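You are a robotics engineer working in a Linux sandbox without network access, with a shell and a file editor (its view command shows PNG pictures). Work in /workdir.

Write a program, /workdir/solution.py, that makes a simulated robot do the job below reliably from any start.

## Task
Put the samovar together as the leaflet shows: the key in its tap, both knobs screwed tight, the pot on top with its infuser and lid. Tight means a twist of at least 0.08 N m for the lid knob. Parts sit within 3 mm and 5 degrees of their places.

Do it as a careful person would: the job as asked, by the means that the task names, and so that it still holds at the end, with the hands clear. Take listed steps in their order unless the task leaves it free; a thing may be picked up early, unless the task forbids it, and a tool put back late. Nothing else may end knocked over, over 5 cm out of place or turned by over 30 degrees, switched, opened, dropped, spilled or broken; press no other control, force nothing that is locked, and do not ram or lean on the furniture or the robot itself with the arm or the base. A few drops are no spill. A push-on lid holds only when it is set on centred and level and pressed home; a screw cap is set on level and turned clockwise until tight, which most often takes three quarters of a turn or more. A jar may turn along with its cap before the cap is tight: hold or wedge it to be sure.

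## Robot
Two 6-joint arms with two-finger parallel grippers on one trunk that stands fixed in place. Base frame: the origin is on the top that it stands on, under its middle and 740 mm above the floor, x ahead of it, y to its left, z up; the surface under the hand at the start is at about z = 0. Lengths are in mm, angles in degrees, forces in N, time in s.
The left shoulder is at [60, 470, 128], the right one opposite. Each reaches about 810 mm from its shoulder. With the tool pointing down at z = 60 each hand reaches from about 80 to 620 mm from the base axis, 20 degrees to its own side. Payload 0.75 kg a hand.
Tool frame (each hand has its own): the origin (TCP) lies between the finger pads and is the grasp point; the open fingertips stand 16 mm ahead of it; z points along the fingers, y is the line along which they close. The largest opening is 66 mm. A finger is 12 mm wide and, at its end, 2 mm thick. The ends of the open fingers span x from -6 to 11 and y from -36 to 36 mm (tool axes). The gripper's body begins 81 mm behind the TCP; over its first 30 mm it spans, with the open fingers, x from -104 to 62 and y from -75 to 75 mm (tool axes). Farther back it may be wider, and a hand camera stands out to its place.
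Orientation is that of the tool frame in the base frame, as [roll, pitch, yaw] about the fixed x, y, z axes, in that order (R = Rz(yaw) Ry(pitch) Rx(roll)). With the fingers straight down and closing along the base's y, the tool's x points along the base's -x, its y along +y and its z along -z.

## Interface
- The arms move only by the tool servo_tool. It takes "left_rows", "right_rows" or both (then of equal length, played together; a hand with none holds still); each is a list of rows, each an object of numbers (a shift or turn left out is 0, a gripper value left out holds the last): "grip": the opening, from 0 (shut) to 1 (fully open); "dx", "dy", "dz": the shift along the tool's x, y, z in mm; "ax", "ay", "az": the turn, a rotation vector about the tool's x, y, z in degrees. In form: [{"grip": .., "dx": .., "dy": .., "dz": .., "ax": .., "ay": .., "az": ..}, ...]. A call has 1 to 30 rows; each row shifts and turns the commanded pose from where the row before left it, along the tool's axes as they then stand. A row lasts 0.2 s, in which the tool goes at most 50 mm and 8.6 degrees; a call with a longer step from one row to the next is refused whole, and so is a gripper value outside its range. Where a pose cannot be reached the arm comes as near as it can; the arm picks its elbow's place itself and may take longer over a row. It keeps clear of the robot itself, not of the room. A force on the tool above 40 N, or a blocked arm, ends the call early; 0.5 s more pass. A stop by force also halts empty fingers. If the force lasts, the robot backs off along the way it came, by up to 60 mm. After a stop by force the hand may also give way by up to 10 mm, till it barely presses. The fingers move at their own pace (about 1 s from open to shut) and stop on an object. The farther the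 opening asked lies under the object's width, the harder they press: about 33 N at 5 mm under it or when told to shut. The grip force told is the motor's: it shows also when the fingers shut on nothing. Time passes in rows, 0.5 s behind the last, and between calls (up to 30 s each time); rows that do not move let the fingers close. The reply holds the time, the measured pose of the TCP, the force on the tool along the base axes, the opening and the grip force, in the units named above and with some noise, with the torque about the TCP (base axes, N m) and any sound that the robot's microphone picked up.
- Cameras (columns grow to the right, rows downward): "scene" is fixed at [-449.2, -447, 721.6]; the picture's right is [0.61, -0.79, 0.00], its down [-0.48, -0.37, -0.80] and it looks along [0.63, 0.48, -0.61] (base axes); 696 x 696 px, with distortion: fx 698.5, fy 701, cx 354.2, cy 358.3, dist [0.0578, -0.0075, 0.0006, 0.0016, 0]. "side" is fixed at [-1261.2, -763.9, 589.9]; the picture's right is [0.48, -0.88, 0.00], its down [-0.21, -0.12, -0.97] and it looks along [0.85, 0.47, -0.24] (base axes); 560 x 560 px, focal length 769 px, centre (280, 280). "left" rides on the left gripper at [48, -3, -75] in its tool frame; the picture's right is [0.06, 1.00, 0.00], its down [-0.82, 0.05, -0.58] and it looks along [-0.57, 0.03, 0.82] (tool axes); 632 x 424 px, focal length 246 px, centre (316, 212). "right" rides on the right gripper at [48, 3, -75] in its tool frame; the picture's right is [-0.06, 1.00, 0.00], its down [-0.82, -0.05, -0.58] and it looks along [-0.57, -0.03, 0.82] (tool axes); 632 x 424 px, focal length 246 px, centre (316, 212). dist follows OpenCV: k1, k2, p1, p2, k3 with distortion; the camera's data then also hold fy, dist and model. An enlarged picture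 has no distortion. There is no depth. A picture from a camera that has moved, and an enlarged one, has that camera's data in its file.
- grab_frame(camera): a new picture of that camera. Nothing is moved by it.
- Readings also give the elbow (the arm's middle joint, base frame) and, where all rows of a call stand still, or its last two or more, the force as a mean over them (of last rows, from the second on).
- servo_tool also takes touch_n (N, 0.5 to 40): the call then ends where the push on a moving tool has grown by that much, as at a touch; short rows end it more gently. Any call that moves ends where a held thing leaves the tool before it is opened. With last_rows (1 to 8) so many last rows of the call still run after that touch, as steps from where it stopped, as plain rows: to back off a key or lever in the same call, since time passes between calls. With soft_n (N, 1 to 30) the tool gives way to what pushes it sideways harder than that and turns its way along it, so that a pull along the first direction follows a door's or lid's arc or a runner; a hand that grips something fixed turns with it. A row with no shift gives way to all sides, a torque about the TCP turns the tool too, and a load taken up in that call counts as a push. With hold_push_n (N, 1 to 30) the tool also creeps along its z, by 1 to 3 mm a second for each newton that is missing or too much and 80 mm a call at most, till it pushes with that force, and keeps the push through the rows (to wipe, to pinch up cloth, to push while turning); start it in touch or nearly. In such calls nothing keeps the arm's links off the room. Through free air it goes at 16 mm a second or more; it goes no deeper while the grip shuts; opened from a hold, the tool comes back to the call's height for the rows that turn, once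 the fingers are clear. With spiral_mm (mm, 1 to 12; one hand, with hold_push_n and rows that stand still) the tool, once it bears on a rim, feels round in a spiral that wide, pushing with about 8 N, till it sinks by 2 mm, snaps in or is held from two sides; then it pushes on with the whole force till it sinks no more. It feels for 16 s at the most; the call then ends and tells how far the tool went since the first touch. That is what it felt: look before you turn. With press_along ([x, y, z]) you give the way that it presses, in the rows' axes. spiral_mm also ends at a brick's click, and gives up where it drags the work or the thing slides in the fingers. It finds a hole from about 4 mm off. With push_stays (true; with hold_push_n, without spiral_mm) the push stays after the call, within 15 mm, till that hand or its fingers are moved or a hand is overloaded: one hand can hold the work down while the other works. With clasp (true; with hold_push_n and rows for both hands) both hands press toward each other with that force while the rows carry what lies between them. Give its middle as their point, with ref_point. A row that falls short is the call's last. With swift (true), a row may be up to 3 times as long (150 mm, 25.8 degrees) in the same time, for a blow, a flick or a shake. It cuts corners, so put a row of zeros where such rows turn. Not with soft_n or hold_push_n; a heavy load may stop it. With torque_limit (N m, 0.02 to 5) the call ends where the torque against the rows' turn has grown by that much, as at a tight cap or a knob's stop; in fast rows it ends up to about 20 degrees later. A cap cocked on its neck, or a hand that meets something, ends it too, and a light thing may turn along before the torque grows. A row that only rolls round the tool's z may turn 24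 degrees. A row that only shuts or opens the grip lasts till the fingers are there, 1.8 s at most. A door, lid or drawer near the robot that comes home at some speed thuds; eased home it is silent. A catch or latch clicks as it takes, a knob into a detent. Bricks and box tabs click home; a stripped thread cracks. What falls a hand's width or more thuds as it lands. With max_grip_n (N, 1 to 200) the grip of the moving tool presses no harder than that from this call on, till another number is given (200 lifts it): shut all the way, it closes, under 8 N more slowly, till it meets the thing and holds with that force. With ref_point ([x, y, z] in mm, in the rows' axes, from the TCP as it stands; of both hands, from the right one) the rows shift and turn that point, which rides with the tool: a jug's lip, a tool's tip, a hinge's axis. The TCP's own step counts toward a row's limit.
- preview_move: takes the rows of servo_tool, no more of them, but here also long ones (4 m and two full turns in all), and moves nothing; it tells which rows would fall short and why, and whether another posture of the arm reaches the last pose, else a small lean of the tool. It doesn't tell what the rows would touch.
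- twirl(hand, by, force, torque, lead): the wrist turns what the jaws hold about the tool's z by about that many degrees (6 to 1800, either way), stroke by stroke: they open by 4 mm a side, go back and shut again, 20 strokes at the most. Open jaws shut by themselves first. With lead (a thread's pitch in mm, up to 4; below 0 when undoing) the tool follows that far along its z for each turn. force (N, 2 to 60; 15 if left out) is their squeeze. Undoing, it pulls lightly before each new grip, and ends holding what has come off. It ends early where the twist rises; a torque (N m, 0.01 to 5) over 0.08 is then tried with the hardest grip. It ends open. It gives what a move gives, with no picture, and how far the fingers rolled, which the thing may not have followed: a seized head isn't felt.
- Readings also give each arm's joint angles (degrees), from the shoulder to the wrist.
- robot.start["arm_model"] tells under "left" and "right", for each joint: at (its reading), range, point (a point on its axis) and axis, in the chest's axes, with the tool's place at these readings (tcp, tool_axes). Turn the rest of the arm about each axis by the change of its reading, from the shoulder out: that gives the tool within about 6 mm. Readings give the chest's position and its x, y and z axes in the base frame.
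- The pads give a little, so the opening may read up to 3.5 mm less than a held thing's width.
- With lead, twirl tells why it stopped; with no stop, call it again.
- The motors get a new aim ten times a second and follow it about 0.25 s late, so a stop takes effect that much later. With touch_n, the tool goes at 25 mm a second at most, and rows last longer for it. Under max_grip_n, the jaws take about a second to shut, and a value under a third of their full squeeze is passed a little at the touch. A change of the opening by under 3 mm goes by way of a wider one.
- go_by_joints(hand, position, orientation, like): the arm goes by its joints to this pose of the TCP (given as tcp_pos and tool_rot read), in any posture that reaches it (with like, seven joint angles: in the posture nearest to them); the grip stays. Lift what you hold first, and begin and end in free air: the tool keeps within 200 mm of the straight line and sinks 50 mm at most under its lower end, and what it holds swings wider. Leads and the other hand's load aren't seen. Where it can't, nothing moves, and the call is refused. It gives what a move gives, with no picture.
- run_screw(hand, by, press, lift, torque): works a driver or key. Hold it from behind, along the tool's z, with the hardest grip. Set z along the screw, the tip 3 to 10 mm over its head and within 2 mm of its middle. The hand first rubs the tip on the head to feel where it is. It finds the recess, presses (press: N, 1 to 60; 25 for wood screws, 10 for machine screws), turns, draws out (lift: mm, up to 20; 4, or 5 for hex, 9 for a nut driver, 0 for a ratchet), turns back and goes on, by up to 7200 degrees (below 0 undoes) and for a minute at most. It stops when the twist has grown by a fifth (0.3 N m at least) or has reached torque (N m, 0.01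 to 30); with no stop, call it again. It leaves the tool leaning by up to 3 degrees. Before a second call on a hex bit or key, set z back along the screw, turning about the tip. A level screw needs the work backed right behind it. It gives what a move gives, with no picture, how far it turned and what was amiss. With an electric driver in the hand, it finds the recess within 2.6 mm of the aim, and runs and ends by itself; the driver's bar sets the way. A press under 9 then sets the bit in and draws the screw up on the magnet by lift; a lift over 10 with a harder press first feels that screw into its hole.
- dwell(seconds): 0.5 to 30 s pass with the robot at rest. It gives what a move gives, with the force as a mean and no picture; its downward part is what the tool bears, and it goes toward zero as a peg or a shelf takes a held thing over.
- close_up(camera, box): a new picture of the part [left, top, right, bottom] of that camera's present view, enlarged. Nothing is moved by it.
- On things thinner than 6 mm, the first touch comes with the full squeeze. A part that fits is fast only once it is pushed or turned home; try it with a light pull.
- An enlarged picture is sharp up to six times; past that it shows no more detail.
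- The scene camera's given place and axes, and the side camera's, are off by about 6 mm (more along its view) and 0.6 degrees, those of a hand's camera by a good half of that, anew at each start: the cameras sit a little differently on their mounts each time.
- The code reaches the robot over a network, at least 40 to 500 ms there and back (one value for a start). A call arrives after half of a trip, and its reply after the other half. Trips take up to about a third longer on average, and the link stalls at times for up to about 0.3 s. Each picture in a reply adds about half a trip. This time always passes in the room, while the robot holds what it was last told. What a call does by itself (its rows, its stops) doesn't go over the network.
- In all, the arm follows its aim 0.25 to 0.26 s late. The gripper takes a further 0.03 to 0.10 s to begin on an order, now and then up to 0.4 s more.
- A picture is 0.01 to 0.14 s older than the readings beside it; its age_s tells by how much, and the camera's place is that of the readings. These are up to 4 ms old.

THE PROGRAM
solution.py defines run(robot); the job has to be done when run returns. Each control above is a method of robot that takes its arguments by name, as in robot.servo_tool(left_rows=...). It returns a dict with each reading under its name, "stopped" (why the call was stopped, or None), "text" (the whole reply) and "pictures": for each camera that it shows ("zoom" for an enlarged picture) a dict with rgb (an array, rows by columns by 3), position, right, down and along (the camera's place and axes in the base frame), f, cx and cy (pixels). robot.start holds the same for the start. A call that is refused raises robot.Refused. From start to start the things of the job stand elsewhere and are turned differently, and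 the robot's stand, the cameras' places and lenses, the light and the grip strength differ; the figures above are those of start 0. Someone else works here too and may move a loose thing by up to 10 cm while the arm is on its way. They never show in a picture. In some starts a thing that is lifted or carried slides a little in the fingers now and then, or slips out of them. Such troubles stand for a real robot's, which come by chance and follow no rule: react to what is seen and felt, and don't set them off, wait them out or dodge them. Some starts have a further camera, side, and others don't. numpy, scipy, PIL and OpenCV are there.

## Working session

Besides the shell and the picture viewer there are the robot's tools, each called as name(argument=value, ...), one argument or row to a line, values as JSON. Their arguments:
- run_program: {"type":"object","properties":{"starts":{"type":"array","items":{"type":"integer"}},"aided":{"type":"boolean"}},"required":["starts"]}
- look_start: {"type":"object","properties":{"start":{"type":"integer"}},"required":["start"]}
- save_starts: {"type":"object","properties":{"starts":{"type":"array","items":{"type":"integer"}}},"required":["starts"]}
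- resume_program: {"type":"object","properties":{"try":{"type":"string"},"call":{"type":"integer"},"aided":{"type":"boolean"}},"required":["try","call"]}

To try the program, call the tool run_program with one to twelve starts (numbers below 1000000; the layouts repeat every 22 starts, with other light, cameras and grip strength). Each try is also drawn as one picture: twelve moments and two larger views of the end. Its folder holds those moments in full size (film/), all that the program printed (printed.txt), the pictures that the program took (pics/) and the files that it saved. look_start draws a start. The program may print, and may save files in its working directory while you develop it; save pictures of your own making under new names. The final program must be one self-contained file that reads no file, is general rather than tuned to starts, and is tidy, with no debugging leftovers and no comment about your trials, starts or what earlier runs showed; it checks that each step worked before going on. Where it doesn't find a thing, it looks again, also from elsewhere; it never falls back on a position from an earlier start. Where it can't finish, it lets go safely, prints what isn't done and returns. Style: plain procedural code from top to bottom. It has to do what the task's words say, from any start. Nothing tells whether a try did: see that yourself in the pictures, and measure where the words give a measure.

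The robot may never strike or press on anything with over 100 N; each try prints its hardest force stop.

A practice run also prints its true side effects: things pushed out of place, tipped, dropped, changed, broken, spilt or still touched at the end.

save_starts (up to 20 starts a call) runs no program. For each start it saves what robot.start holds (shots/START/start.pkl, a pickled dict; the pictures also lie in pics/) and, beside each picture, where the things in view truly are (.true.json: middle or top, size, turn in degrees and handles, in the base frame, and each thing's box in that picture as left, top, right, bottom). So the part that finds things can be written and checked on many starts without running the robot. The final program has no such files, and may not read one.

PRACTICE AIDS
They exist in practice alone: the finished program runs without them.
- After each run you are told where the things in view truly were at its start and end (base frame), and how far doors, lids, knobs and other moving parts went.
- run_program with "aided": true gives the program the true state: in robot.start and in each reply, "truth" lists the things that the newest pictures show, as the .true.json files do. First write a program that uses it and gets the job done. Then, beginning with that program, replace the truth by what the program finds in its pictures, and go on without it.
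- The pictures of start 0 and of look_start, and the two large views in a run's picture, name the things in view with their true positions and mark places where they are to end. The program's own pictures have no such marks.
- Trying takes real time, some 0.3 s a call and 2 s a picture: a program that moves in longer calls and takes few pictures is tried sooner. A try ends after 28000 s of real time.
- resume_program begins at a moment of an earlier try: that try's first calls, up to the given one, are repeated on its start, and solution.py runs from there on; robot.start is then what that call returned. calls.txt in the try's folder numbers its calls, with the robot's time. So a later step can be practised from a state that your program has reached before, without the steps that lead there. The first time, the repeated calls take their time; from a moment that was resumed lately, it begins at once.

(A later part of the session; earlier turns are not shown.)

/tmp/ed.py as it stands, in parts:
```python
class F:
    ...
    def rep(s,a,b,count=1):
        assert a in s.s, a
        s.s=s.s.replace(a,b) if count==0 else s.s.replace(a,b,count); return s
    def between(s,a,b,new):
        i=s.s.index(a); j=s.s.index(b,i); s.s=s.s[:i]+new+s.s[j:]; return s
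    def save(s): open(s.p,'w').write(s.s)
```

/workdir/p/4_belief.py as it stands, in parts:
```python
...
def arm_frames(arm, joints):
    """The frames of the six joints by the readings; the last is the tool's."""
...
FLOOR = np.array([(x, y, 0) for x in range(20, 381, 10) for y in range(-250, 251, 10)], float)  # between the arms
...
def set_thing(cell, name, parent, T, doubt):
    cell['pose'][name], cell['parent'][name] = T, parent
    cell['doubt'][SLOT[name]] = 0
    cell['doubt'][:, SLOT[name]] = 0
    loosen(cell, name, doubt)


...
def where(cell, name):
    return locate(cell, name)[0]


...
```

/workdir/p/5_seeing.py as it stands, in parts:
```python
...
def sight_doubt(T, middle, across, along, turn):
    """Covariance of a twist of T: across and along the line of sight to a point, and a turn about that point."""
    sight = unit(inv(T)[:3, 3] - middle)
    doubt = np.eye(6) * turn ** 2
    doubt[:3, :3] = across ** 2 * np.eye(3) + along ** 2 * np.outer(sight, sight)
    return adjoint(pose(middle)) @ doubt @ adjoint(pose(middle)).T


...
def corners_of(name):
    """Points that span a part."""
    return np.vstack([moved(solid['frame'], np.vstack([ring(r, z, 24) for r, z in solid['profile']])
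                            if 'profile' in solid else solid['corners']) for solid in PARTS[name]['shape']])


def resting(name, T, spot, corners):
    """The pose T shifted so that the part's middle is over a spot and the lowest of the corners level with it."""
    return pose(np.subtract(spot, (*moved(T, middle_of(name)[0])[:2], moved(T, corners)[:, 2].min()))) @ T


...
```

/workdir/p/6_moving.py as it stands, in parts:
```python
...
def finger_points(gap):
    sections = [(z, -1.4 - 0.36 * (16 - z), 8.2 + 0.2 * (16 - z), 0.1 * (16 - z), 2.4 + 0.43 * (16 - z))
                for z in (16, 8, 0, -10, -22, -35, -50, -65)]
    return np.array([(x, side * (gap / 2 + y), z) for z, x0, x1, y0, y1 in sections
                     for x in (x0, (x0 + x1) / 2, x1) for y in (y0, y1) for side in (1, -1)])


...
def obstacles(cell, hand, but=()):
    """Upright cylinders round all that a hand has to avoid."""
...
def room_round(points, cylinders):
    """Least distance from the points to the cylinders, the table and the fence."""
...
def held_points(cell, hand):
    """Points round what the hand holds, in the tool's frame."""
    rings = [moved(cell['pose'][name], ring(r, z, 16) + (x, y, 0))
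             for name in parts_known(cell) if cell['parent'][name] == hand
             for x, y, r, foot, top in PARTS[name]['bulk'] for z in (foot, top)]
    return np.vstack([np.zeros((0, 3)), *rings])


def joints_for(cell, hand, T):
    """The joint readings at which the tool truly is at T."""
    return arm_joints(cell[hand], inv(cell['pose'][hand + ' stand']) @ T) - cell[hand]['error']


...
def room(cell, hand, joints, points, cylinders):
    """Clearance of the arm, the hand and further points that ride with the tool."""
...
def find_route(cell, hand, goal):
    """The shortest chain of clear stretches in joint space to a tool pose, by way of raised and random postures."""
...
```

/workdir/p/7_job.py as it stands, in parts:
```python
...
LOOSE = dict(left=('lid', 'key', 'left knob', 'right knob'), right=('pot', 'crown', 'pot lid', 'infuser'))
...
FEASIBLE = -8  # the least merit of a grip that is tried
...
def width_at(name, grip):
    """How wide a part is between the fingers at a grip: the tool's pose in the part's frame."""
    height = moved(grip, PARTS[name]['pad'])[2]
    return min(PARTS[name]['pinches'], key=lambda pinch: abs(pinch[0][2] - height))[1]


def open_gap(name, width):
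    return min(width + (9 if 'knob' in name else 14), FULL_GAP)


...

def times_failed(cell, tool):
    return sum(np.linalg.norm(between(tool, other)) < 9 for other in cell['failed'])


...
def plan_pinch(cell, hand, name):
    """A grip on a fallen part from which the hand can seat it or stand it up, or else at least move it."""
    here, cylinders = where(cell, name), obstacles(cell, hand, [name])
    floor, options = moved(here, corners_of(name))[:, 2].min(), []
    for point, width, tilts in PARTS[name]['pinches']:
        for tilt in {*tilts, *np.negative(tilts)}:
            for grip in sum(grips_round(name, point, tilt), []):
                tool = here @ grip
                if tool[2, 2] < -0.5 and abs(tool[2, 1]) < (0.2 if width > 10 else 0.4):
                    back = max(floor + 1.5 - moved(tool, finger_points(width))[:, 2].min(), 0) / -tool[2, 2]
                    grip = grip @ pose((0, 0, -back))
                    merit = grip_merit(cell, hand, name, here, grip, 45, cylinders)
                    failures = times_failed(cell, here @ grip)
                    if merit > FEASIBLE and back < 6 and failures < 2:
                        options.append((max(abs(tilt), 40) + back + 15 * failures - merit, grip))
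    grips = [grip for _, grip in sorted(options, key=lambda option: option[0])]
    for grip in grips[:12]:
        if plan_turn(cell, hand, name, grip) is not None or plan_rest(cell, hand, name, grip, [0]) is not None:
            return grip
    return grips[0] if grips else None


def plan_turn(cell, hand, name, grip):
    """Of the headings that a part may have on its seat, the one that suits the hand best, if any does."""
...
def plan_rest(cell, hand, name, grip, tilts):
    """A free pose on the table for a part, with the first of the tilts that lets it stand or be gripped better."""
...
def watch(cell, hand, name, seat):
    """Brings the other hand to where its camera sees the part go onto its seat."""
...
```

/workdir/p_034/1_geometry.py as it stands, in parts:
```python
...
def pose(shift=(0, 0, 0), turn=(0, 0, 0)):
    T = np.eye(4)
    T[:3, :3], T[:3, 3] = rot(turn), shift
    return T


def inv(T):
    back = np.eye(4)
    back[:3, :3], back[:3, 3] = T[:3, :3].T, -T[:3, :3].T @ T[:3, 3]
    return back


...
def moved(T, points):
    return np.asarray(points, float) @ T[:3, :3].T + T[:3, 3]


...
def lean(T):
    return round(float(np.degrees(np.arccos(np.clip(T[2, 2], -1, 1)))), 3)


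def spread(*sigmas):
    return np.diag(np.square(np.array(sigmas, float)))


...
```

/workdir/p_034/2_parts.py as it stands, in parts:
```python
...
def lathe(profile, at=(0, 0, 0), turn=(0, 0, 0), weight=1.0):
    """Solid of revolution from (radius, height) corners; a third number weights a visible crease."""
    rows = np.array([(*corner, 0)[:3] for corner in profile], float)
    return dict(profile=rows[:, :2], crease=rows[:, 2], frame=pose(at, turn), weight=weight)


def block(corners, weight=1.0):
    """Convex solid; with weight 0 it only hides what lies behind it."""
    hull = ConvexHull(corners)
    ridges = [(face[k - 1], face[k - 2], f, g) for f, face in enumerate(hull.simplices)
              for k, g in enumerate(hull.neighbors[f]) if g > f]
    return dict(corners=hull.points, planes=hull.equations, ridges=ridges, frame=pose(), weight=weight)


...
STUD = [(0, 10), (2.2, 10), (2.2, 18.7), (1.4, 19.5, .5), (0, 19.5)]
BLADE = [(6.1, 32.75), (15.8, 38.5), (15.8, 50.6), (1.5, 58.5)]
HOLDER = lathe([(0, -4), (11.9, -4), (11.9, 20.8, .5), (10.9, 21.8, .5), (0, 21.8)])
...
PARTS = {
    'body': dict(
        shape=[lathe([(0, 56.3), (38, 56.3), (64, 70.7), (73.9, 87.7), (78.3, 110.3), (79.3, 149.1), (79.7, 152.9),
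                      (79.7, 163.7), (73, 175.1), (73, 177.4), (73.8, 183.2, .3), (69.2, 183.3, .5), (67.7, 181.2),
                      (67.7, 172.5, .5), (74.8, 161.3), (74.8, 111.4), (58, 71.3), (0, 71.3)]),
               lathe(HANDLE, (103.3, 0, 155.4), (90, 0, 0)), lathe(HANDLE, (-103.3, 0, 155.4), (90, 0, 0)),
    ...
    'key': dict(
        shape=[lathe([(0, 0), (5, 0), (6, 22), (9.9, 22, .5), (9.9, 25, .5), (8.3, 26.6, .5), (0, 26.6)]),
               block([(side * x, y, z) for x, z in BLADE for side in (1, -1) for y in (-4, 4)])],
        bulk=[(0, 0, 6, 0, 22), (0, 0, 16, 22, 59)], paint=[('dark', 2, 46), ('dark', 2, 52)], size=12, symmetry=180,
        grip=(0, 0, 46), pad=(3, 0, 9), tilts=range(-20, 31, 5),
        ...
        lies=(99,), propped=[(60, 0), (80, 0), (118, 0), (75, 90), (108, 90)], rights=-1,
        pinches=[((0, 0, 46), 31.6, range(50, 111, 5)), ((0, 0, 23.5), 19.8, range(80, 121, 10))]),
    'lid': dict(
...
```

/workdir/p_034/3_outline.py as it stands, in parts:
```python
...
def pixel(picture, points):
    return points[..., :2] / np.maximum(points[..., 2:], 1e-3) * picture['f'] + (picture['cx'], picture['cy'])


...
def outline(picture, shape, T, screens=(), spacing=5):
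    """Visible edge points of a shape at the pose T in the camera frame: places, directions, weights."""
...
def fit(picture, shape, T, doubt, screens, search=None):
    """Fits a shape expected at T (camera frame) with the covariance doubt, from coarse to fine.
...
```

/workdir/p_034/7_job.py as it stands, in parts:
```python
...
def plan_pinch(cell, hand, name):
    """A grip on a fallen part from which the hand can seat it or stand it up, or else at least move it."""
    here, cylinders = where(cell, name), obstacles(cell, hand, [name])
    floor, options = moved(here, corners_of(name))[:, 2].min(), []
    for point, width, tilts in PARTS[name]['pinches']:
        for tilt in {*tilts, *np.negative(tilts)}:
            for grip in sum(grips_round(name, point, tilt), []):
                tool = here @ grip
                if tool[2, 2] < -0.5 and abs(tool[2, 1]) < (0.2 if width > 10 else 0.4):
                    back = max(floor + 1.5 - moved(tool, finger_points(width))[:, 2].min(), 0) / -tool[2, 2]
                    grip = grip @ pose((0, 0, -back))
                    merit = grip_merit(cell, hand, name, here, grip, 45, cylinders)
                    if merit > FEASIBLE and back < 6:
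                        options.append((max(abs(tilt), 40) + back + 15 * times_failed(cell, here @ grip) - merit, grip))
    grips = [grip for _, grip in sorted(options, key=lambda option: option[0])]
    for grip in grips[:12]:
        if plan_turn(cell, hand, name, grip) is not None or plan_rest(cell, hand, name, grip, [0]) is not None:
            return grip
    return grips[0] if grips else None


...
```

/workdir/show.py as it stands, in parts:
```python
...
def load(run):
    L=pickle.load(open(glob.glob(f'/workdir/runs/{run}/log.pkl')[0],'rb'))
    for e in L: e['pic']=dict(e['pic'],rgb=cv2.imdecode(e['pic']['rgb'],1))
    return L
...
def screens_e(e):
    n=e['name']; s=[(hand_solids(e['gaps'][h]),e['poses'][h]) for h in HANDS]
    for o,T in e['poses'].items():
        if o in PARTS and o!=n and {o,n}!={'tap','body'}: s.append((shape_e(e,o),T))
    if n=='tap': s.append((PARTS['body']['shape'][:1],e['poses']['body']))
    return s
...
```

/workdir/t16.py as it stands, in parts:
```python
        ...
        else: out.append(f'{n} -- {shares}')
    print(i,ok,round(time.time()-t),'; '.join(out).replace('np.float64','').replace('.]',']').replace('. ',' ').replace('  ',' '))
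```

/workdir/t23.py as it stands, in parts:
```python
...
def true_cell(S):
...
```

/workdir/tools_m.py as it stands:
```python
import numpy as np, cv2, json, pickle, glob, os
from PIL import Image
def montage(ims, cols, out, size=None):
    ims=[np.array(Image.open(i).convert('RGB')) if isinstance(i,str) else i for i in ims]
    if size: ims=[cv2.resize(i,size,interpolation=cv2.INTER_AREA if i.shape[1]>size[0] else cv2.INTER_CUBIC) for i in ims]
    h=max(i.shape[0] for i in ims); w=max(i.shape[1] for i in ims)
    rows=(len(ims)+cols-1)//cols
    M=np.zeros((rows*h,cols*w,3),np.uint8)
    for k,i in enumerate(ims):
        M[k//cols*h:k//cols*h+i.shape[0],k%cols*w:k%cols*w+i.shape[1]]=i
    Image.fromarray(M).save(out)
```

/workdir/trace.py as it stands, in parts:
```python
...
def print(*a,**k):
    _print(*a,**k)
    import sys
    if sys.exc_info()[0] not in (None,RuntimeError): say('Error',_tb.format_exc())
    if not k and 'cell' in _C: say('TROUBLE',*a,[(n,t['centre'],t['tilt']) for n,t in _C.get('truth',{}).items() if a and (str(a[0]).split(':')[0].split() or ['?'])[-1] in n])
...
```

View /workdir/v/a.png

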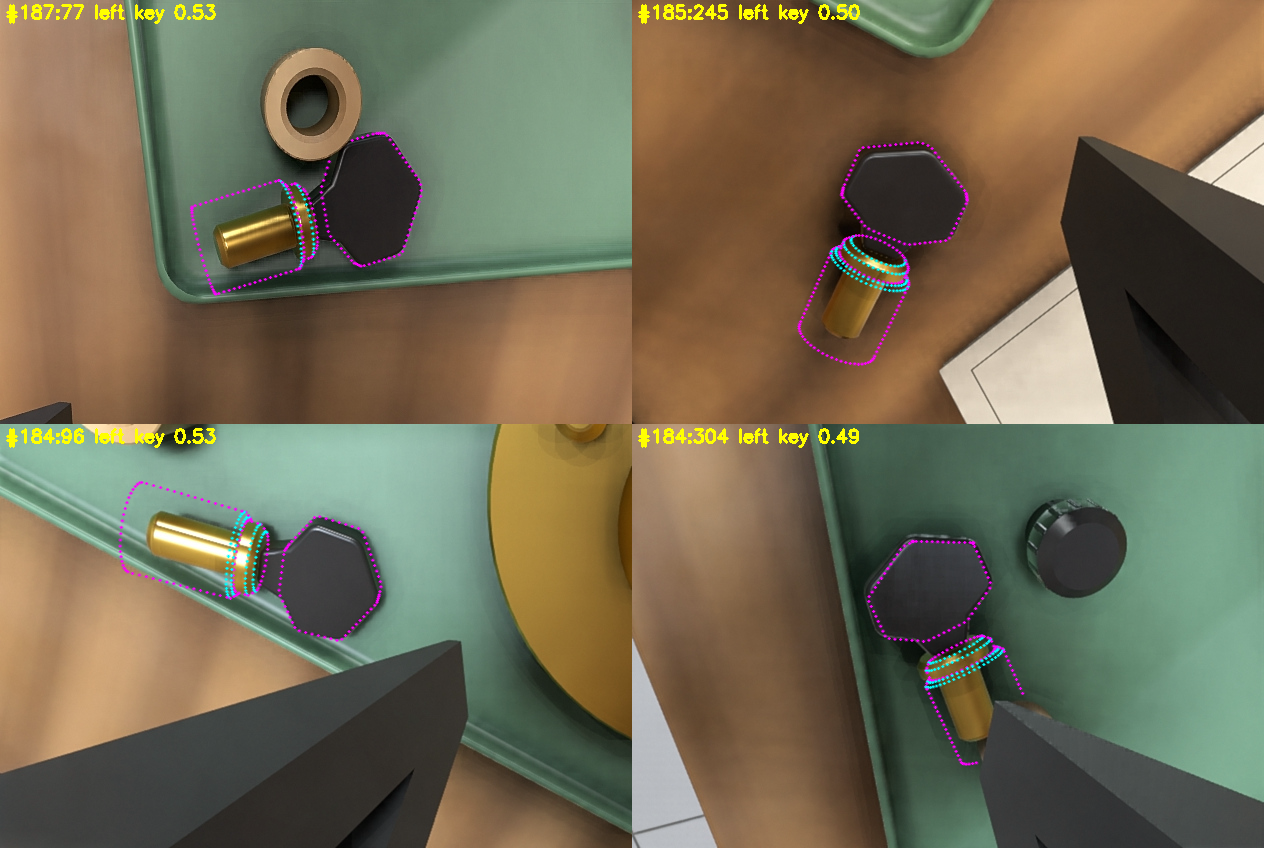

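```bash
cd /workdir && cat show.py; cat p/3_outline.py
```

```text
from dev import *
def load(run):
    L=pickle.load(open(glob.glob(f'/workdir/runs/{run}/log.pkl')[0],'rb'))
    for e in L: e['pic']=dict(e['pic'],rgb=cv2.imdecode(e['pic']['rgb'],1))
    return L
def shape_e(e,n): return PARTS[n]['shape']+[HOLDER]*(n=='key' and e['parent'].get('key') is None)
def screens_e(e):
    n=e['name']; s=[(hand_solids(e['gaps'][h]),e['poses'][h]) for h in HANDS]
    for o,T in e['poses'].items():
        if o in PARTS and o!=n and {o,n}!={'tap','body'}: s.append((shape_e(e,o),T))
    if n=='tap': s.append((PARTS['body']['shape'][:1],e['poses']['body']))
    return s
def pic_e(e,i,raw=False):
    im=e['pic']['rgb'].copy()
    if not raw: im=draw(e['pic'],shape_e(e,e['name']),e['fit'],screens_e(e))
    cv2.putText(im,f"#{i} {e['hand']} {e['name']} {e['share']:.2f}",(5,18),0,0.6,(255,255,0),2)
    return im
if __name__=='__main__':
    L=load(sys.argv[1]); raw='raw' in sys.argv
    ids=[int(a) for a in sys.argv[2:] if a!='raw']
    montage([pic_e(L[i],i,raw) for i in ids],2 if len(ids)<=4 else 3,'/workdir/v/a.png',None if len(ids)<=4 else (480,322))
# ---------------------------------------------------------------- outlines in a picture
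# An edge point is a row: place (3), direction along the edge (3), outward normal (3), weight.

def line_points(a, b, normal, step):
    count = int(round(np.linalg.norm(b - a) / step))
    share = (np.arange(count) + 0.5) / max(count, 1)
    return np.c_[a + share[:, None] * (b - a), np.tile(np.r_[unit(b - a), normal, 1], (count, 1))]


def lathe_edges(solid, eye, step):
    profile = solid['profile']
    run = np.diff(profile, axis=0)
    normals = unit(np.c_[run[:, 1], -run[:, 0]])
    away, bearing = np.hypot(*eye[:2]), np.arctan2(eye[1], eye[0])
    rows = []
    for i, (r, z) in enumerate(profile):
        if r < 0.1 or (i == len(run) and np.allclose(profile[0], profile[-1])):
            continue
        count = int(np.clip(2 * np.pi * r / step, 12, 240))
        angle = (np.arange(count) + 0.5) * 2 * np.pi / count
        sides = normals[i - 1], normals[i % len(run)]
        before, after = [n[0] * (away * np.cos(angle) - r) + n[1] * (eye[2] - z) > 0 for n in sides]
        weight = np.where(before != after, 1.0, solid['crease'][i] * (before & after))
        n, c, s, one = unit(sum(sides)), np.cos(angle + bearing), np.sin(angle + bearing), np.ones(count)
        rows.append(np.c_[r * c, r * s, z * one, -s, c, 0 * one, n[0] * c, n[0] * s, n[1] * one, weight][weight > 0])
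    for a, b, n in zip(profile, profile[1:], normals):
        grazing = (a @ n - n[1] * eye[2]) / (n[0] * away + 1e-12)
        if abs(grazing) < 1:
            for angle in (bearing + np.arccos(grazing), bearing - np.arccos(grazing)):
                plane = np.array([(np.cos(angle), np.sin(angle), 0), (0, 0, 1)])
                rows.append(line_points(a @ plane, b @ plane, n @ plane, step))
    return rows


def solid_edges(solid, eye, step):
    if 'profile' in solid:
        return lathe_edges(solid, eye, step)
    if 'lines' in solid:
        return [line_points(a, b, np.zeros(3), step) for a, b in solid['lines']]
    normals = solid['planes'][:, :3]
    front = normals @ eye + solid['planes'][:, 3] > 0
    return [line_points(solid['corners'][a], solid['corners'][b], unit(normals[f] + normals[g]), step)
            for a, b, f, g in solid['ridges'] if front[f] != front[g]]


def hides(solid, points, eye):
    """Which points the solid hides from the eye; both are given in the solid's frame."""
    rays = eye - points
    if 'lines' in solid:
        return np.zeros(len(points), bool)
    if 'planes' in solid:
        slope = rays @ solid['planes'][:, :3].T + 1e-12
        t = -(points @ solid['planes'][:, :3].T + solid['planes'][:, 3]) / slope
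        return np.where(slope < 0, t, 0).max(1, initial=0) < np.where(slope > 0, t, 1).min(1, initial=1)
    corner, run = solid['profile'][:-1], np.diff(solid['profile'], axis=0)
    nr, nz = unit(np.c_[run[:, 1], -run[:, 0]]).T
    level = corner[:, 0] * nr + corner[:, 1] * nz
    u, v = level - nz * points[:, 2:], -nz * rays[:, 2:]
    a = nr ** 2 * (rays[:, :2] ** 2).sum(1)[:, None] - v * v + 1e-12
    b = nr ** 2 * (points[:, :2] * rays[:, :2]).sum(1)[:, None] - u * v
    c = nr ** 2 * (points[:, :2] ** 2).sum(1)[:, None] - u * u
    root = np.sqrt(np.maximum(b * b - a * c, 0))
    hit = np.zeros(len(points), bool)
    for t in ((root - b) / a, (-root - b) / a):
        r = np.hypot(points[:, :1] + t * rays[:, :1], points[:, 1:2] + t * rays[:, 1:2])
        z = points[:, 2:] + t * rays[:, 2:]
        share = ((r - corner[:, 0]) * run[:, 0] + (z - corner[:, 1]) * run[:, 1]) / (run ** 2).sum(1)
        hit |= ((t > 0) & (t < 1) & (share >= 0) & (share <= 1) & (abs(r * nr + z * nz - level) < 0.01)).any(1)
    return hit


def pixel(picture, points):
    return points[..., :2] / np.maximum(points[..., 2:], 1e-3) * picture['f'] + (picture['cx'], picture['cy'])


def in_view(picture, points, screens):
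    """Which points (camera frame) lie in the picture and behind none of the (shape, pose) screens."""
    at = pixel(picture, points)
    seen = (points[:, 2] > 10) & (at > 3).all(1) & (at < np.array(picture['rgb'].shape[1::-1]) - 3).all(1)
    for shape, T in screens:
        for solid in shape:
            back = inv(T @ solid['frame'])
            seen[seen] = ~hides(solid, moved(back, points[seen]), back[:3, 3])
    return seen


def outline(picture, shape, T, screens=(), spacing=5):
    """Visible edge points of a shape at the pose T in the camera frame: places, directions, weights."""
    rows = [np.zeros((0, 10))]
    for solid in shape:
        frame = solid['frame']
        eye = inv(T @ frame)[:3, 3]
        middle = (0, 0, solid['profile'][:, 1].mean() if 'profile' in solid else 0)
        for edge in solid_edges(solid, eye, spacing * np.linalg.norm(eye - middle) / picture['f']):
            rows.append(np.c_[moved(frame, edge[:, :3]), edge[:, 3:6] @ frame[:3, :3].T,
                              edge[:, 6:9] @ frame[:3, :3].T, edge[:, 9] * solid['weight']])
    edges = np.vstack(rows)
    edges = edges[in_view(picture, moved(T, edges[:, :3] + 0.2 * edges[:, 6:9]), [(shape, T), *screens])]
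    return edges[:, :3], edges[:, 3:6], edges[:, 9]


def project_edges(picture, T, points, directions):
    """Pixels and normals of edge points, and how far a twist of the shape shifts them along the normals."""
    seen = moved(T, points)
    at = pixel(picture, seen)
    along = unit(pixel(picture, seen + 0.05 * directions @ T[:3, :3].T) - at)
    normal = np.c_[-along[:, 1], along[:, 0]]
    slope = np.c_[normal, -(normal * seen[:, :2]).sum(1) / seen[:, 2]] * picture['f'] / seen[:, 2:] @ T[:3, :3]
    return at, normal, np.c_[slope, np.radians(np.cross(points, slope))]


def reduced(picture, factor):
    """The picture made smaller, with the logarithm of its colours."""
    rgb = cv2.resize(picture['rgb'], None, fx=1 / factor, fy=1 / factor, interpolation=cv2.INTER_AREA)
    return dict(rgb=rgb, log=np.log(rgb.astype(np.float32) + 25), f=picture['f'] / factor,
                cx=picture['cx'] / factor, cy=picture['cy'] / factor)


def edges_across(picture, at, normal, reach):
    """Offsets and strengths (0 to 1) of the picture's edges on short lines across the outline."""
    steps = np.arange(-reach - 4, reach + 5)[:, None]
    colours = 0
    for aside in range(-2, 3):
        line = (at[:, None] - 0.5 + aside * normal[:, None, ::-1] * (1, -1) + steps * normal[:, None]).astype('f4')
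        colours += cv2.remap(picture['log'], line, None, cv2.INTER_LINEAR, borderMode=cv2.BORDER_REPLICATE) / 5
    slope = np.linalg.norm(gaussian_filter1d(colours, 0.9, axis=1, order=1), axis=2)[:, 4:-4]
    before, here, after = slope[:, :-2], slope[:, 1:-1], slope[:, 2:]
    peak = (here > before) & (here >= after)
    height = peak * np.maximum(here - 0.6 * gaussian_filter1d(slope, 3, axis=1)[:, 1:-1] - 0.002, 0)
    offset = np.arange(1 - reach, reach) + peak * 0.5 * (before - after) / np.minimum(before - 2 * here + after, -1e-9)
    return offset, height / (height + 0.015)


def best_twist(strength, slopes, gain, doubt, blur, prior, so_far):
    """Evolves random twists toward the one that lays the outline on the strongest edges."""
    rng = np.random.default_rng(0)
    twists = rng.multivariate_normal(np.zeros(6), doubt, 1200, check_valid='ignore')
    some = rng.permutation(len(gain))[:400]
    strength, slopes, gain = strength[some], slopes[some], gain[some] * len(gain) / len(some)
    middle = strength.shape[1] // 2
    while blur > 0.7:
        soft = strength.copy()
        for k in range(1, min(int(2.5 * blur) + 1, middle)):
            fade = np.exp(-0.5 * (k / blur) ** 2)
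            soft[:, k:] = np.maximum(soft[:, k:], fade * strength[:, :-k])
            soft[:, :-k] = np.maximum(soft[:, :-k], fade * strength[:, k:])
        soft[:, [0, -1]] = 0
        for _ in range(2):
            column = np.clip(np.rint(twists @ slopes.T).astype(int) + middle, 0, 2 * middle)
            total = twists + so_far
            merit = soft[np.arange(len(some)), column] @ gain - 0.5 * (total @ prior * total).sum(1)
            best = twists[np.argsort(-merit)[:120]]
            a, b, c = best[rng.integers(120, size=(3, 1080))]
            twists = np.r_[best, a + (b - c) * rng.uniform(0.1, 0.6, (1080, 1))]
        blur *= 0.7
    return twists[0]


def fit(picture, shape, T, doubt, screens, search=None):
    """Fits a shape expected at T (camera frame) with the covariance doubt, from coarse to fine.

    Returns the twist from T to the fit, its covariance and the share of the outline found.
    """
    prior = np.linalg.inv(doubt)
    search = doubt if search is None else np.linalg.inv(prior + np.linalg.inv(search))
    twist, sharp_rounds = np.zeros(6), 0
    for _ in range(6):
        now = twisted(T, twist)
        points, directions, weight = outline(picture, shape, now, screens)
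        if len(points) < 15:
            return np.zeros(6), doubt, 0.0
        slopes = project_edges(picture, now, points, directions)[2]
        stray = np.sqrt((slopes @ search * slopes).sum(1).mean())
        factor = int(np.clip(stray / 7, 1, 4))
        small, stray = reduced(picture, factor), stray / factor
        at, normal, slopes = project_edges(small, now, points, directions)
        offset, strength = edges_across(small, at, normal, int(np.clip(3 * stray + 4, 6, 60)))
        gain = weight * min(1, 150 / weight.sum())
        step = np.zeros(6)
        if stray > 1.2:
            step = best_twist(strength, slopes, gain, search, max(stray / 3, 1), prior, twist)
        for blur in (1.5, 1.2, 1, 0.8, 0.8, 0.8, 0.8):
            miss = offset - (slopes @ step)[:, None]
            match = strength * np.exp(-0.5 * (miss / blur) ** 2)
            trust = 4 * gain / (match.sum(1) + 0.1)
            known = (slopes.T * trust * match.sum(1)) @ slopes + prior
            step += np.linalg.solve(known, slopes.T @ (trust * (match * miss).sum(1)) - prior @ (twist + step))
        twist = between(T, twisted(now, step))
        sharp_rounds += factor == 1
        if sharp_rounds > 1 and stray < 3:
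            break
        search = np.linalg.inv(known) + search * min(0.15, (2.5 / stray) ** 2) * (stray > 4)
    return twist, np.linalg.inv(known), weight @ match.max(1) / weight.sum()
```

```bash
cd /workdir && sed -i "s/def shape_e(e,n): return PARTS\[n\]\['shape'\]+\[HOLDER\]\*(n=='key' and e\['parent'\].get('key') is None)/def shape_e(e,n): return PARTS[n]['shape']+[HOLDER]*(n=='key' and e['parent'].get('key') is None and lean(inv(e['view'])@e['poses']['key'])<25)/; s/{o,n}!={'tap','body'}/{o,n} not in ({'tap','body'},{'key','holder'})/" show.py && cat dev.py | head -30; cat > t39.py <<'E'
from show import *
def get(a):
    r,s,i=a.split(':'); e=dict(pickle.load(open(f'/workdir/runs/{r}_start{s}/log.pkl','rb'))[int(i)]); e['pic']=dict(e['pic'],rgb=cv2.imdecode(e['pic']['rgb'],1)); return e
ims=[]
for a in sys.argv[1:]:
    e=get(a); P=e['pic']; T=e['fit']
    # rectified view onto the key's x-z plane at the face of the blade nearer the camera
    eye=inv(T)[:3,3]; y=0
    xs,zs=np.meshgrid(np.arange(-24,24,1/9),np.arange(64,-6,-1/9))
    at=pixel(P,moved(T,np.stack([xs,0*xs+y,zs],-1)))-0.5
    im=cv2.remap(P['rgb'],at.astype('f4'),None,cv2.INTER_CUBIC); im=(255*(im/255.)**0.6).astype('u1')
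    pts=outline(P,PARTS['key']['shape'],T,(),3)[0]; d=pts-eye; q=eye+d*(-eye[1]/d[:,1:2])
    for x,_,z in q: cv2.circle(im,(int((x+24)*9),int((64-z)*9)),1,(255,0,255),-1)
    cv2.putText(im,f"{a} {e['share']:.2f} eye {eye.round()}",(5,18),0,0.5,(255,255,0),1); ims.append(im)
cv2.imwrite('v/a.png',np.hstack(ims)[...,::-1])
E
python t39.py 035:187:77 035:184:96 034:182:107
```

```text
import pickle,glob,sys,time,os
os.environ['OPENBLAS_NUM_THREADS']='1'
from tools_m import montage
for f in sorted(glob.glob('/workdir/p/[0-9]_*.py')): exec(compile(open(f).read(),f,'exec'))
np.set_printoptions(precision=2,suppress=True,linewidth=170)
TN={'pot':'flowered samovar pot','pot lid':'china pot lid','crown':'samovar crown','infuser':'tea infuser','left knob':'lid knob','right knob':'lid knob','lid':'samovar lid','key':'tap key','body':'brass samovar'}
def true_poses(truth,name):
    return [pose(t['centre'][:2]+[t['foot_top_z'][0]],(0,0,t['yaw']))@pose((0,35 if name=='body' else 0,0)) for t in truth if t['name']==TN[name]]
def draw(pic,shape,T,screens=(),im=None):
    im=pic['rgb'].copy() if im is None else im
    P,D,w=outline(pic,shape,T,screens)
    for u,a in zip(pixel(pic,moved(T,P)),w): cv2.circle(im,tuple(int(v) for v in np.rint((u-.5)*8)),7,(255,0,255) if a>.9 else (0,255,255),-1,cv2.LINE_AA,3)
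    return im
```

View /workdir/v/a.png

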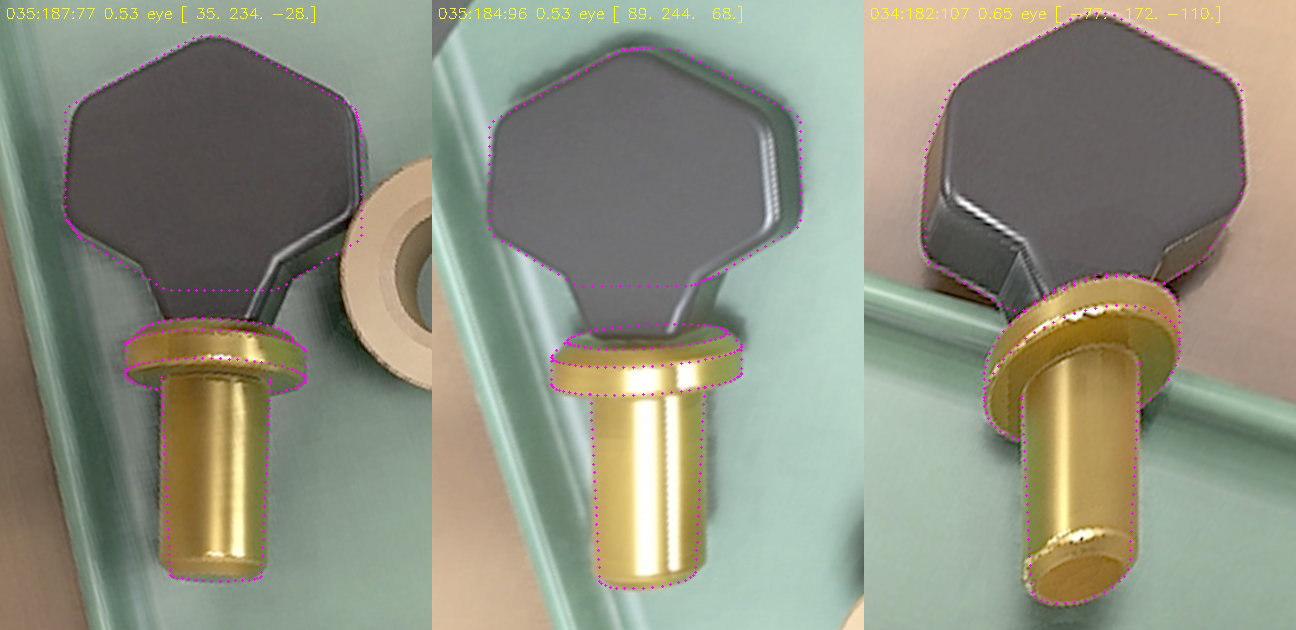

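```bash
cd /workdir && cat > t40.py <<'E'
from show import *
import random
random.seed(1); groups=dict(lying=[],held=[],holder=[],tap=[])
for d in sorted(glob.glob('runs/03[45]_start*'))+sorted(glob.glob('runs/030_start*'))[:8]:
    L=pickle.load(open(d+'/log.pkl','rb')); best={}
    for i,e in enumerate(L):
        if e['name']!='key' or e['share']<0.45: continue
        t=e['truth'].get('tap key'); W=inv(e['view'])@e['fit']; p=e['parent'].get('key')
        if p is None and lean(W)>25:
            if not t or np.linalg.norm(moved(W,(0,0,29.3))-t['centre'])>6: continue
            g='lying'
        elif p is None:
            if t and np.linalg.norm(moved(W,(0,0,29.3))-t['centre'])>12: continue
            g='holder'
        else: g='tap' if p=='tap' else 'held'
        if (g,e['pid']) not in best or e['share']>best[g,e['pid']]['share']: best[g,e['pid']]=e
    for g in groups:
        es=[e for (h,_),e in best.items() if h==g]; random.shuffle(es); groups[g]+=es[:3 if g=='lying' else 1]
for g in groups:
    for e in groups[g]: e['pic']=dict(e['pic'],rgb=cv2.imdecode(e['pic']['rgb'],1))
pickle.dump(groups,open('/tmp/keypics.pkl','wb')); print({g:len(v) for g,v in groups.items()})
E
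python t40.py; cat > t41.py <<'E'
from show import *
G=pickle.load(open('/tmp/keypics.pkl','rb')); OLD=PARTS['key']['shape']
def model(p):
    slab=lambda c,t: block([(s*x,y,z) for x,z in c for s in (1,-1) for y in (-t,t)])
    return [lathe([(0,0),(p['r']-p['c'],0),(p['r'],p['c']),(p['r'],22),(p['cr'],22,.5),(p['cr'],p['cz'],.5),(p['tr'],p['tz'],.5),(0,p['tz'])]),
            slab([(p['x0'],p['z0']),(p['x1'],p['z1']),(p['x1'],p['z2']),(p['x3'],p['z3'])],p['t']),
            slab([(p['nx'],26),(p['x0']+.6*0.4,p['z0']+.6)],p['t'])]
def score(shape,gs):
    out={}
    for g in gs:
        r=[]
        for e in G[g]:
            sh=shape+[HOLDER]*(g=='holder'); tw,_,s=fit(e['pic'],sh,e['fit'],spread(.3,.3,.3,.5,.5,.5),screens_e(e)) if 0 else fit(e['pic'],sh,e['fit'],sight_doubt(e['fit'],np.array([0,0,29.]),.25,2,.7),screens_e(e)); r.append(s)
        out[g]=np.mean(r)
    return out
p=dict(r=5.9,c=1.3,cr=9.9,cz=25,tr=8.3,tz=26.6,x0=7.5,z0=34,x1=15.8,z1=38.6,z2=50.4,x3=1.5,z3=58.3,t=4,nx=4.4)
t=time.time(); print('old',score(OLD,G),'new',score(model(p),G),time.time()-t,flush=True)
f=lambda p:sum(score(model(p),('lying','held')).values()); cur=f(p)
for step in (.3,.15):
    for k in p:
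        for d in (step,-step):
            moved_=False
            while time.time()-t<500:
                q=dict(p); q[k]=round(q[k]+d,2); v=f(q)
                if v>cur+.001: p,cur,moved_=q,v,True
                else: break
            if moved_: break
    print(step,p,cur,flush=True)
print(score(model(p),G))
E
python t41.py | sed 's/np.float64//g' | cut -c1-330
```

```text
{'lying': 27, 'held': 20, 'holder': 20, 'tap': 8}
old {'lying': (0.5541499485755356), 'held': (0.5822020544067368), 'holder': (0.6258544894142318), 'tap': (0.674475079340539)} new {'lying': (0.6071690185666888), 'held': (0.6271755210417591), 'holder': (0.6341916888695179), 'tap': (0.6528237147891833)} 5.027096748352051
0.3 {'r': 5.9, 'c': 1.0, 'cr': 9.9, 'cz': 25.3, 'tr': 8.3, 'tz': 26.9, 'x0': 7.8, 'z0': 34, 'x1': 15.8, 'z1': 38.9, 'z2': 51.0, 'x3': 1.5, 'z3': 58.3, 't': 4, 'nx': 4.4} 1.2816734873636884
0.15 {'r': 5.9, 'c': 1.3, 'cr': 9.9, 'cz': 25.45, 'tr': 8.3, 'tz': 26.9, 'x0': 7.8, 'z0': 34, 'x1': 15.8, 'z1': 38.9, 'z2': 51.0, 'x3': 1.5, 'z3': 58.3, 't': 4, 'nx': 4.4} 1.2922906521611521
{'lying': (0.6297305660722076), 'held': (0.6625600860889447), 'holder': (0.6299237493312223), 'tap': (0.6704744253800686)}
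```

```bash
cd /workdir && cat > e1.py <<'E'
from ed import F
f=F('p/2_parts.py')
f.rep('BLADE = [(6.1, 32.75), (15.8, 38.5), (15.8, 50.6), (1.5, 58.5)]','BLADE, NECK = [(7.8, 34), (15.8, 38.9), (15.8, 51), (1.5, 58.3)], [(4.4, 26), (8, 34.6)]')
f.rep('''        shape=[lathe([(0, 0), (5, 0), (6, 22), (9.9, 22, .5), (9.9, 25, .5), (8.3, 26.6, .5), (0, 26.6)]),
               block([(side * x, y, z) for x, z in BLADE for side in (1, -1) for y in (-4, 4)])],
''','''        shape=[lathe([(0, 0), (4.6, 0), (5.9, 1.3), (5.9, 22), (9.9, 22, .5), (9.9, 25.4, .5), (8.3, 26.9, .5),
                      (0, 26.9)])]
        + [block([(side * x, y, z) for x, z in edge for side in (1, -1) for y in (-4, 4)]) for edge in (BLADE, NECK)],
''')
f.rep('''pinches=[((0, 0, 46), 31.6, range(50, 111, 5)), ((0, 0, 23.5), 19.8, range(80, 121, 10))]),''',
'''pinches=[((0, 0, 46), 31.6, range(50, 111, 5)), ((0, 0, 23.5), 19.8, range(80, 121, 10)),
                 ((0, 0, 9), 11.8, range(80, 131, 10))]),''').save()
f=F('p/7_job.py')
f.rep("(9 if 'knob' in name else 14)","(9 if PARTS[name]['size'] < 20 else 14)")
f.between('''                    failures = times_failed''','''    for grip in grips[:12]:''','''                    if merit > FEASIBLE and back < 6:
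                        cost = max(abs(tilt), 40) + back + 15 * times_failed(cell, here @ grip) - merit
                        options.append((times_failed(cell, here @ grip, 0) // 2, cost, grip))
    options.sort(key=lambda option: option[:2])
    grips = [grip for failures, _, grip in options if failures == options[0][0]]
''')
f.rep('''def times_failed(cell, tool):
    return sum(np.linalg.norm(between(tool, other)) < 9 for other in cell['failed'])
''','''def times_failed(cell, tool, per_degree=1):
    """How often a grip has failed near this tool pose, a degree of turn counting as so many mm."""
    return sum(np.linalg.norm(between(tool, other) * np.repeat((1, per_degree), 3)) < 9 for other in cell['failed'])
''').save()
E
PYTHONPATH=. python e1.py && ./build.sh && sed -n 1,25p t23.py | cut -c1-260
```

```text
import os,sys,pickle,glob,json,time
os.environ['OPENBLAS_NUM_THREADS']='1'
exec(''.join(open(f).read() for f in sorted(glob.glob('/workdir/p/[0-9]_*.py'))))
TN={'pot':'flowered samovar pot','pot lid':'china pot lid','crown':'samovar crown','infuser':'tea infuser','left knob':'lid knob','right knob':'lid knob','lid':'samovar lid','key':'tap key','body':'brass samovar'}
def true_cell(S):
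    st=pickle.load(open(f'/workdir/shots/{S}/start.pkl','rb')); tr={}
    for f in glob.glob(f'/workdir/shots/{S}/pics/*.true.json'):
        for t in json.load(open(f))['things']: tr[(t['name'],tuple(t['centre']))]=t
    W={n:sorted([pose(t['centre'][:2]+[t['foot_top_z'][0]+.2*(n!='body')],(0,0,t['yaw']))@pose((0,35 if n=='body' else 0,0)) for t in tr.values() if t['name']==TN[n]],key=lambda T:T[1,3])[-1 if n=='left knob' else 0] for n in TN}
    class R: start=st
    cell=new_cell(R)
    for n in W: set_thing(cell,n,None,W[n],np.eye(6))
    set_thing(cell,'tap','body',pose(PARTS['tap']['seat']),np.eye(6))
    for h in HANDS: cell[h]['joints']=joints_for(cell,h,pointing((210, 300 * SIDE[h], 260), -48 * SIDE[h], 0))
    return cell
if __name__=='__main__':
  for S in range(22):
    try: cell=true_cell(S)
    except Exception as e: print(S,e); continue
    H=where(cell,'key'); cyl=obstacles(cell,'left',['key']); out=[]
    for tilt in (-65,-60,-55,-50,50,55,60,65,70,75,80):
        g=grips_round('key',PARTS['key']['grip'],tilt)[0][0]
        m=[grip_merit(cell,'left','key',H@pose(turn=(0,0,a)),g,45,cyl) for a in range(0,360,10)]
        out.append(f"{tilt}:{max(max(m),-99):.0f}")
    print(S,H[:2,3].round(),' '.join(out))
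```

```bash
cd /workdir && cat > t42.py <<'E'
from t23 import *
np.set_printoptions(precision=0,suppress=True)
rng=np.random.default_rng(int(sys.argv[1])); t0=time.time(); stats={}
def trays(S):
    tr={tuple(t['centre']):t for f in glob.glob(f'/workdir/shots/{S}/pics/*.true.json') for t in json.load(open(f))['things'] if t['name']=='green tray'}
    return [inv(pose((*t['centre'][:2],0),(0,0,t['yaw']))) for t in tr.values()]
def inside(Ts,P,m): return np.any([(abs(moved(T,P)[:,:2])<(105-m,145-m)).all(1) for T in Ts],0)
while time.time()-t0<float(sys.argv[2]):
    S=int(rng.integers(22))
    try: cell=true_cell(S)
    except Exception: continue
    H=where(cell,'key'); set_thing(cell,'holder',None,H,np.eye(6)); TR=trays(S); cell['bare']=~inside(TR,FLOOR,0); C=corners_of('key')
    while True:
        T=resting('key',pose(turn=(0,0,rng.uniform(0,360)))@pose(turn=(99,0,0)),(*(H[:2,3]+rng.normal(0,35,2)),4.2),C); P=moved(T,C)
        cyl=obstacles(cell,'left',['key'])
        if inside(TR,P,4).all() and room_round(P+(0,0,3),cyl)>0: break
    log=[f'{S} d={np.hypot(*(moved(T,(0,0,29))-H[:3,3])[:2]):.0f}']; res='loop'
    for k in range(5):
        set_thing(cell,'key',None,T,np.eye(6)); hand='left'
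        g=(plan_pinch if lean(T)>25 else plan_grip)(cell,hand,'key')
        if g is None: res='no grip'; log.append(f'knob {min(np.linalg.norm(where(cell,n)[:3,3]-moved(T,(0,0,29))) for n in LOOSE["left"][2:]):.0f}'); break
        log.append(f"w{width_at('key',g):.0f}/t{180-lean(g):.0f}")
        if lean(T)<25: res='ok'; break
        cell[hand]['joints']=joints_for(cell,hand,pose((0,0,45))@T@g); cell[hand]['gap']=width_at('key',g); set_thing(cell,'key',hand,inv(g),np.eye(6))
        if plan_turn(cell,hand,'key',g) is not None: res='ok'; break
        T=plan_rest(cell,hand,'key',g,sorted(range(-175,181,5),key=abs))
        if T is None: res='no rest'; break
        log.append(f'->{T[:2,3]} l{lean(T):.0f}')
        try: find_route(cell,hand,pose((0,0,40))@T@g)
        except RuntimeError: res='no way'; break
        if lean(T)<25:
            got=[]; tv=travel; globals()['travel']=lambda c,h,G:got.append(G); watch(cell,hand,'key',T); globals()['travel']=tv
            log.append('watch '+(str(got[0][:3,3]) if got else 'NONE'))
        else:
            m=moved(T,(0,0,29.3)); cell['tried'].append((10,m)); az=np.degrees(np.arctan2(T[1,2],T[0,2]))+90
            T=resting('key',pose(turn=(0,0,az))@pose(turn=(99,0,0)),(*m[:2],0),C)
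    stats[res]=stats.get(res,0)+1; print(res,*log,flush=True)
print(stats)
E
(python t42.py 1 200 > /tmp/a1.txt 2>&1 & python t42.py 2 200 > /tmp/a2.txt 2>&1; wait); cat /tmp/a1.txt /tmp/a2.txt | cut -c1-170 | head -70
```

```text
ok 10 d=24 w32/t60 ->[ 72. 210.] l0 watch NONE w32/t0
no grip 11 d=34 knob 33
ok 12 d=61 w32/t80 ->[ 41. 237.] l0 watch NONE w32/t0
ok 8 d=51 w12/t80 ->[72. 62.] l100 w32/t50 ->[ 54. 208.] l0 watch NONE w32/t0
ok 20 d=81 w12/t80 ->[59. 69.] l90 w32/t50 ->[ 48. 233.] l0 watch NONE w32/t0
ok 11 d=49 w32/t75 ->[ 73. 219.] l0 watch NONE w32/t0
ok 8 d=34 w32/t85 ->[65. 64.] l90 w32/t50 ->[ 54. 208.] l0 watch NONE w32/t0
ok 0 d=52 w32/t105 ->[101.  69.] l100 w32/t55 ->[ 74. 215.] l0 watch NONE w32/t0
ok 3 d=51 w32/t70 ->[ 45. 218.] l0 watch NONE w32/t0
ok 1 d=48 w12/t80 ->[59. 69.] l100 w32/t50 ->[ 52. 229.] l0 watch NONE w32/t5
no grip 3 d=78 knob 24
ok 7 d=51 w32/t105 ->[60. 70.] l105 w32/t55 ->[ 34. 204.] l0 watch NONE w32/t0
no grip 20 d=34 knob 36
ok 7 d=35 w32/t75 ->[ 34. 204.] l0 watch NONE w32/t0
ok 12 d=57 w32/t50 ->[ 41. 237.] l0 watch NONE w32/t0
ok 2 d=37 w32/t75 ->[ 26. 221.] l0 watch NONE w32/t0
ok 14 d=40 w32/t75 ->[65. 64.] l90 w32/t50 ->[ 60. 212.] l0 watch NONE w32/t0
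ok 7 d=35 w12/t80 ->[59. 69.] l100 w32/t55 ->[ 34. 204.] l0 watch NONE w32/t0
ok 21 d=26 w32/t65 ->[95. 64.] l90 w32/t60 ->[ 60. 229.] l0 watch NONE w32/t0
ok 4 d=54 w32/t75 ->[ 37. 233.] l0 watch NONE w32/t0
ok 15 d=63 w32/t70 ->[ 36. 228.] l0 watch NONE w32/t0
ok 11 d=35 w32/t80 ->[ 73. 219.] l0 watch NONE w32/t0
ok 20 d=65 w12/t80 ->[59. 69.] l100 w32/t50 ->[ 48. 233.] l0 watch NONE w32/t0
ok 18 d=46 w32/t75 ->[ 77. 229.] l0 watch NONE w32/t0
no grip 18 d=24 knob 58
ok 2 d=41 w12/t80 ->[65. 85.] l95 w32/t55 ->[ 26. 221.] l0 watch NONE w32/t0
ok 16 d=33 w32/t95 ->[65. 95.] l95 w32/t50 ->[ 59. 234.] l0 watch NONE w32/t0
ok 18 d=36 w32/t80 ->[ 77. 229.] l0 watch NONE w32/t0
ok 21 d=56 w20/t80 ->[72. 62.] l90 w32/t60 ->[ 60. 229.] l0 watch NONE w32/t0
ok 0 d=62 w12/t80 ->[101.  69.] l100 w32/t55 ->[ 74. 215.] l0 watch NONE w32/t0
ok 8 d=41 w32/t65 ->[ 54. 208.] l0 watch NONE w32/t0
ok 7 d=44 w12/t80 ->[65. 64.] l90 w32/t50 ->[ 34. 204.] l0 watch NONE w32/t5
ok 13 d=53 w32/t90 ->[108. 102.] l90 w32/t50 ->[ 25. 234.] l0 watch NONE w32/t0
ok 21 d=38 w32/t105 ->[100.  70.] l110 w32/t60 ->[ 60. 229.] l0 watch NONE w32/t0
ok 20 d=29 w12/t100 ->[73. 63.] l110 w32/t60 ->[ 48. 233.] l0 watch NONE w32/t0
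ok 6 d=49 w20/t80 ->[59. 69.] l90 w32/t50 ->[ 58. 245.] l0 watch NONE w32/t0
no grip 12 d=53 knob 24
ok 18 d=56 w12/t80 ->[101.  79.] l90 w32/t55 ->[ 77. 229.] l0 watch NONE w32/t0
ok 19 d=32 w12/t90 ->[101.  69.] l100 w32/t60 ->[ 26. 219.] l0 watch NONE w32/t0
ok 21 d=64 w32/t80 ->[ 60. 229.] l0 watch NONE w32/t0
ok 12 d=65 w12/t100 ->[73. 83.] l110 w32/t60 ->[ 41. 237.] l0 watch NONE w32/t0
ok 21 d=47 w32/t70 ->[ 60. 229.] l0 watch NONE w32/t0
ok 15 d=16 w12/t80 ->[59. 69.] l100 w32/t50 ->[ 36. 228.] l0 watch NONE w32/t0
no grip 8 d=28 knob 35
ok 20 d=44 w32/t70 ->[ 48. 233.] l0 watch NONE w32/t0
ok 4 d=45 w32/t70 ->[ 37. 233.] l0 watch NONE w32/t0
ok 1 d=38 w32/t80 ->[ 52. 229.] l0 watch NONE w32/t0
ok 20 d=71 w32/t75 ->[ 48. 233.] l0 watch NONE w32/t0
ok 4 d=32 w32/t60 ->[ 37. 233.] l0 watch NONE w32/t0
ok 4 d=36 w12/t90 ->[60. 90.] l105 w32/t50 ->[ 37. 233.] l0 watch NONE w32/t0
ok 18 d=41 w12/t80 ->[105.  86.] l105 w32/t55 ->[ 77. 229.] l0 watch NONE w32/t0
ok 12 d=53 w12/t80 ->[65. 85.] l95 w32/t50 ->[ 41. 237.] l0 watch NONE w32/t0
ok 1 d=54 w32/t100 ->[59. 69.] l90 w32/t50 ->[ 52. 229.] l0 watch NONE w32/t5
ok 21 d=24 w32/t100 ->[94. 66.] l110 w32/t60 ->[ 60. 229.] l0 watch NONE w32/t0
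ok 10 d=54 w12/t80 ->[101.  69.] l90 w32/t55 ->[ 72. 210.] l0 watch NONE w32/t0
loop 11 d=97 w12/t90 ->[ 95. 136.] l90 w12/t100 ->[ 84. 125.] l90 w12/t110 ->[ 90. 130.] l105 w12/t100 ->[ 84. 125.] l90 w12/t110 ->[ 90. 130.] l105
no grip 12 d=85 knob 26
ok 20 d=59 w32/t80 ->[ 48. 233.] l0 watch NONE w32/t0
no grip 18 d=30 knob 38
ok 19 d=39 w32/t65 ->[ 26. 219.] l0 watch NONE w32/t0
Traceback (most recent call last):
  File "/workdir/t42.py", line 32, in <module>
    got=[]; tv=travel; globals()['travel']=lambda c,h,G:got.append(G); watch(cell,hand,'key',T); globals()['travel']=tv
                                                                       ~~~~~^^^^^^^^^^^^^^^^^^^
  File "<string>", line 1665, in watch
  File "<string>", line 1115, in travel
  File "<string>", line 1110, in find_route
RuntimeError: no clear way
ok 18 d=42 w12/t80 ->[105.  86.] l105 w32/t55 ->[ 77. 229.] l0 watch NONE w32/t0
Traceback (most recent call last):
```

```bash
cd /workdir && cat > t43.py <<'E'
from t23 import *
np.set_printoptions(precision=1,suppress=True)
e=pickle.load(open('runs/035_start186/log.pkl','rb'))[226]; cell=true_cell(10); V=inv(e['view'])
for n,T in e['poses'].items():
    if n in PARTS and n not in('tap','key'): set_thing(cell,n,None,V@T,np.eye(6))
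cell['left']['joints']=joints_for(cell,'left',V@e['poses']['left']); cell['left']['gap']=18.5
set_thing(cell,'key','left',inv(e['poses']['left'])@e['poses']['key'],np.eye(6))
rest=arm_frames(cell['left'],np.array([-87.7,26.9,99.2,-1.1,52.7,-42.4]))[-1]; goal=pose((0,0,40))@rest
cyl=obstacles(cell,'left'); pts=np.r_[finger_points(18.5),held_points(cell,'left')]
print(cell['left']['joints'],joints_for(cell,'left',goal))
for T in (where(cell,'left'),goal):
    print([round(room(cell,'left',joints_for(cell,'left',pose((0,0,u))@T),pts,cyl),1) for u in (0,10,20,40,80,130,200)])
a,b=cell['left']['joints'],joints_for(cell,'left',goal)
print([round(room(cell,'left',j,pts,cyl),1) for j in np.linspace(a,b,12)])
try: print(find_route(cell,'left',goal))
except Exception as x: print(x)
E
python t43.py | sed 's/np.float64//g'
```

```text
[-74.8  15.3 105.5   7.2  67.9 166.7] [-87.7  22.8  96.3  -1.   59.7 -42.6]
[(28.0), (28.0), (28.8), (38.7), (62.8), (68.3), (103.8)]
[(19.3), (19.3), (19.3), (19.5), (19.5), (33.6), (37.6)]
[(28.0), (30.1), (30.7), (18.6), (15.9), (14.6), (20.8), (23.0), (25.0), (24.9), (21.3), (19.3)]
no clear way
```

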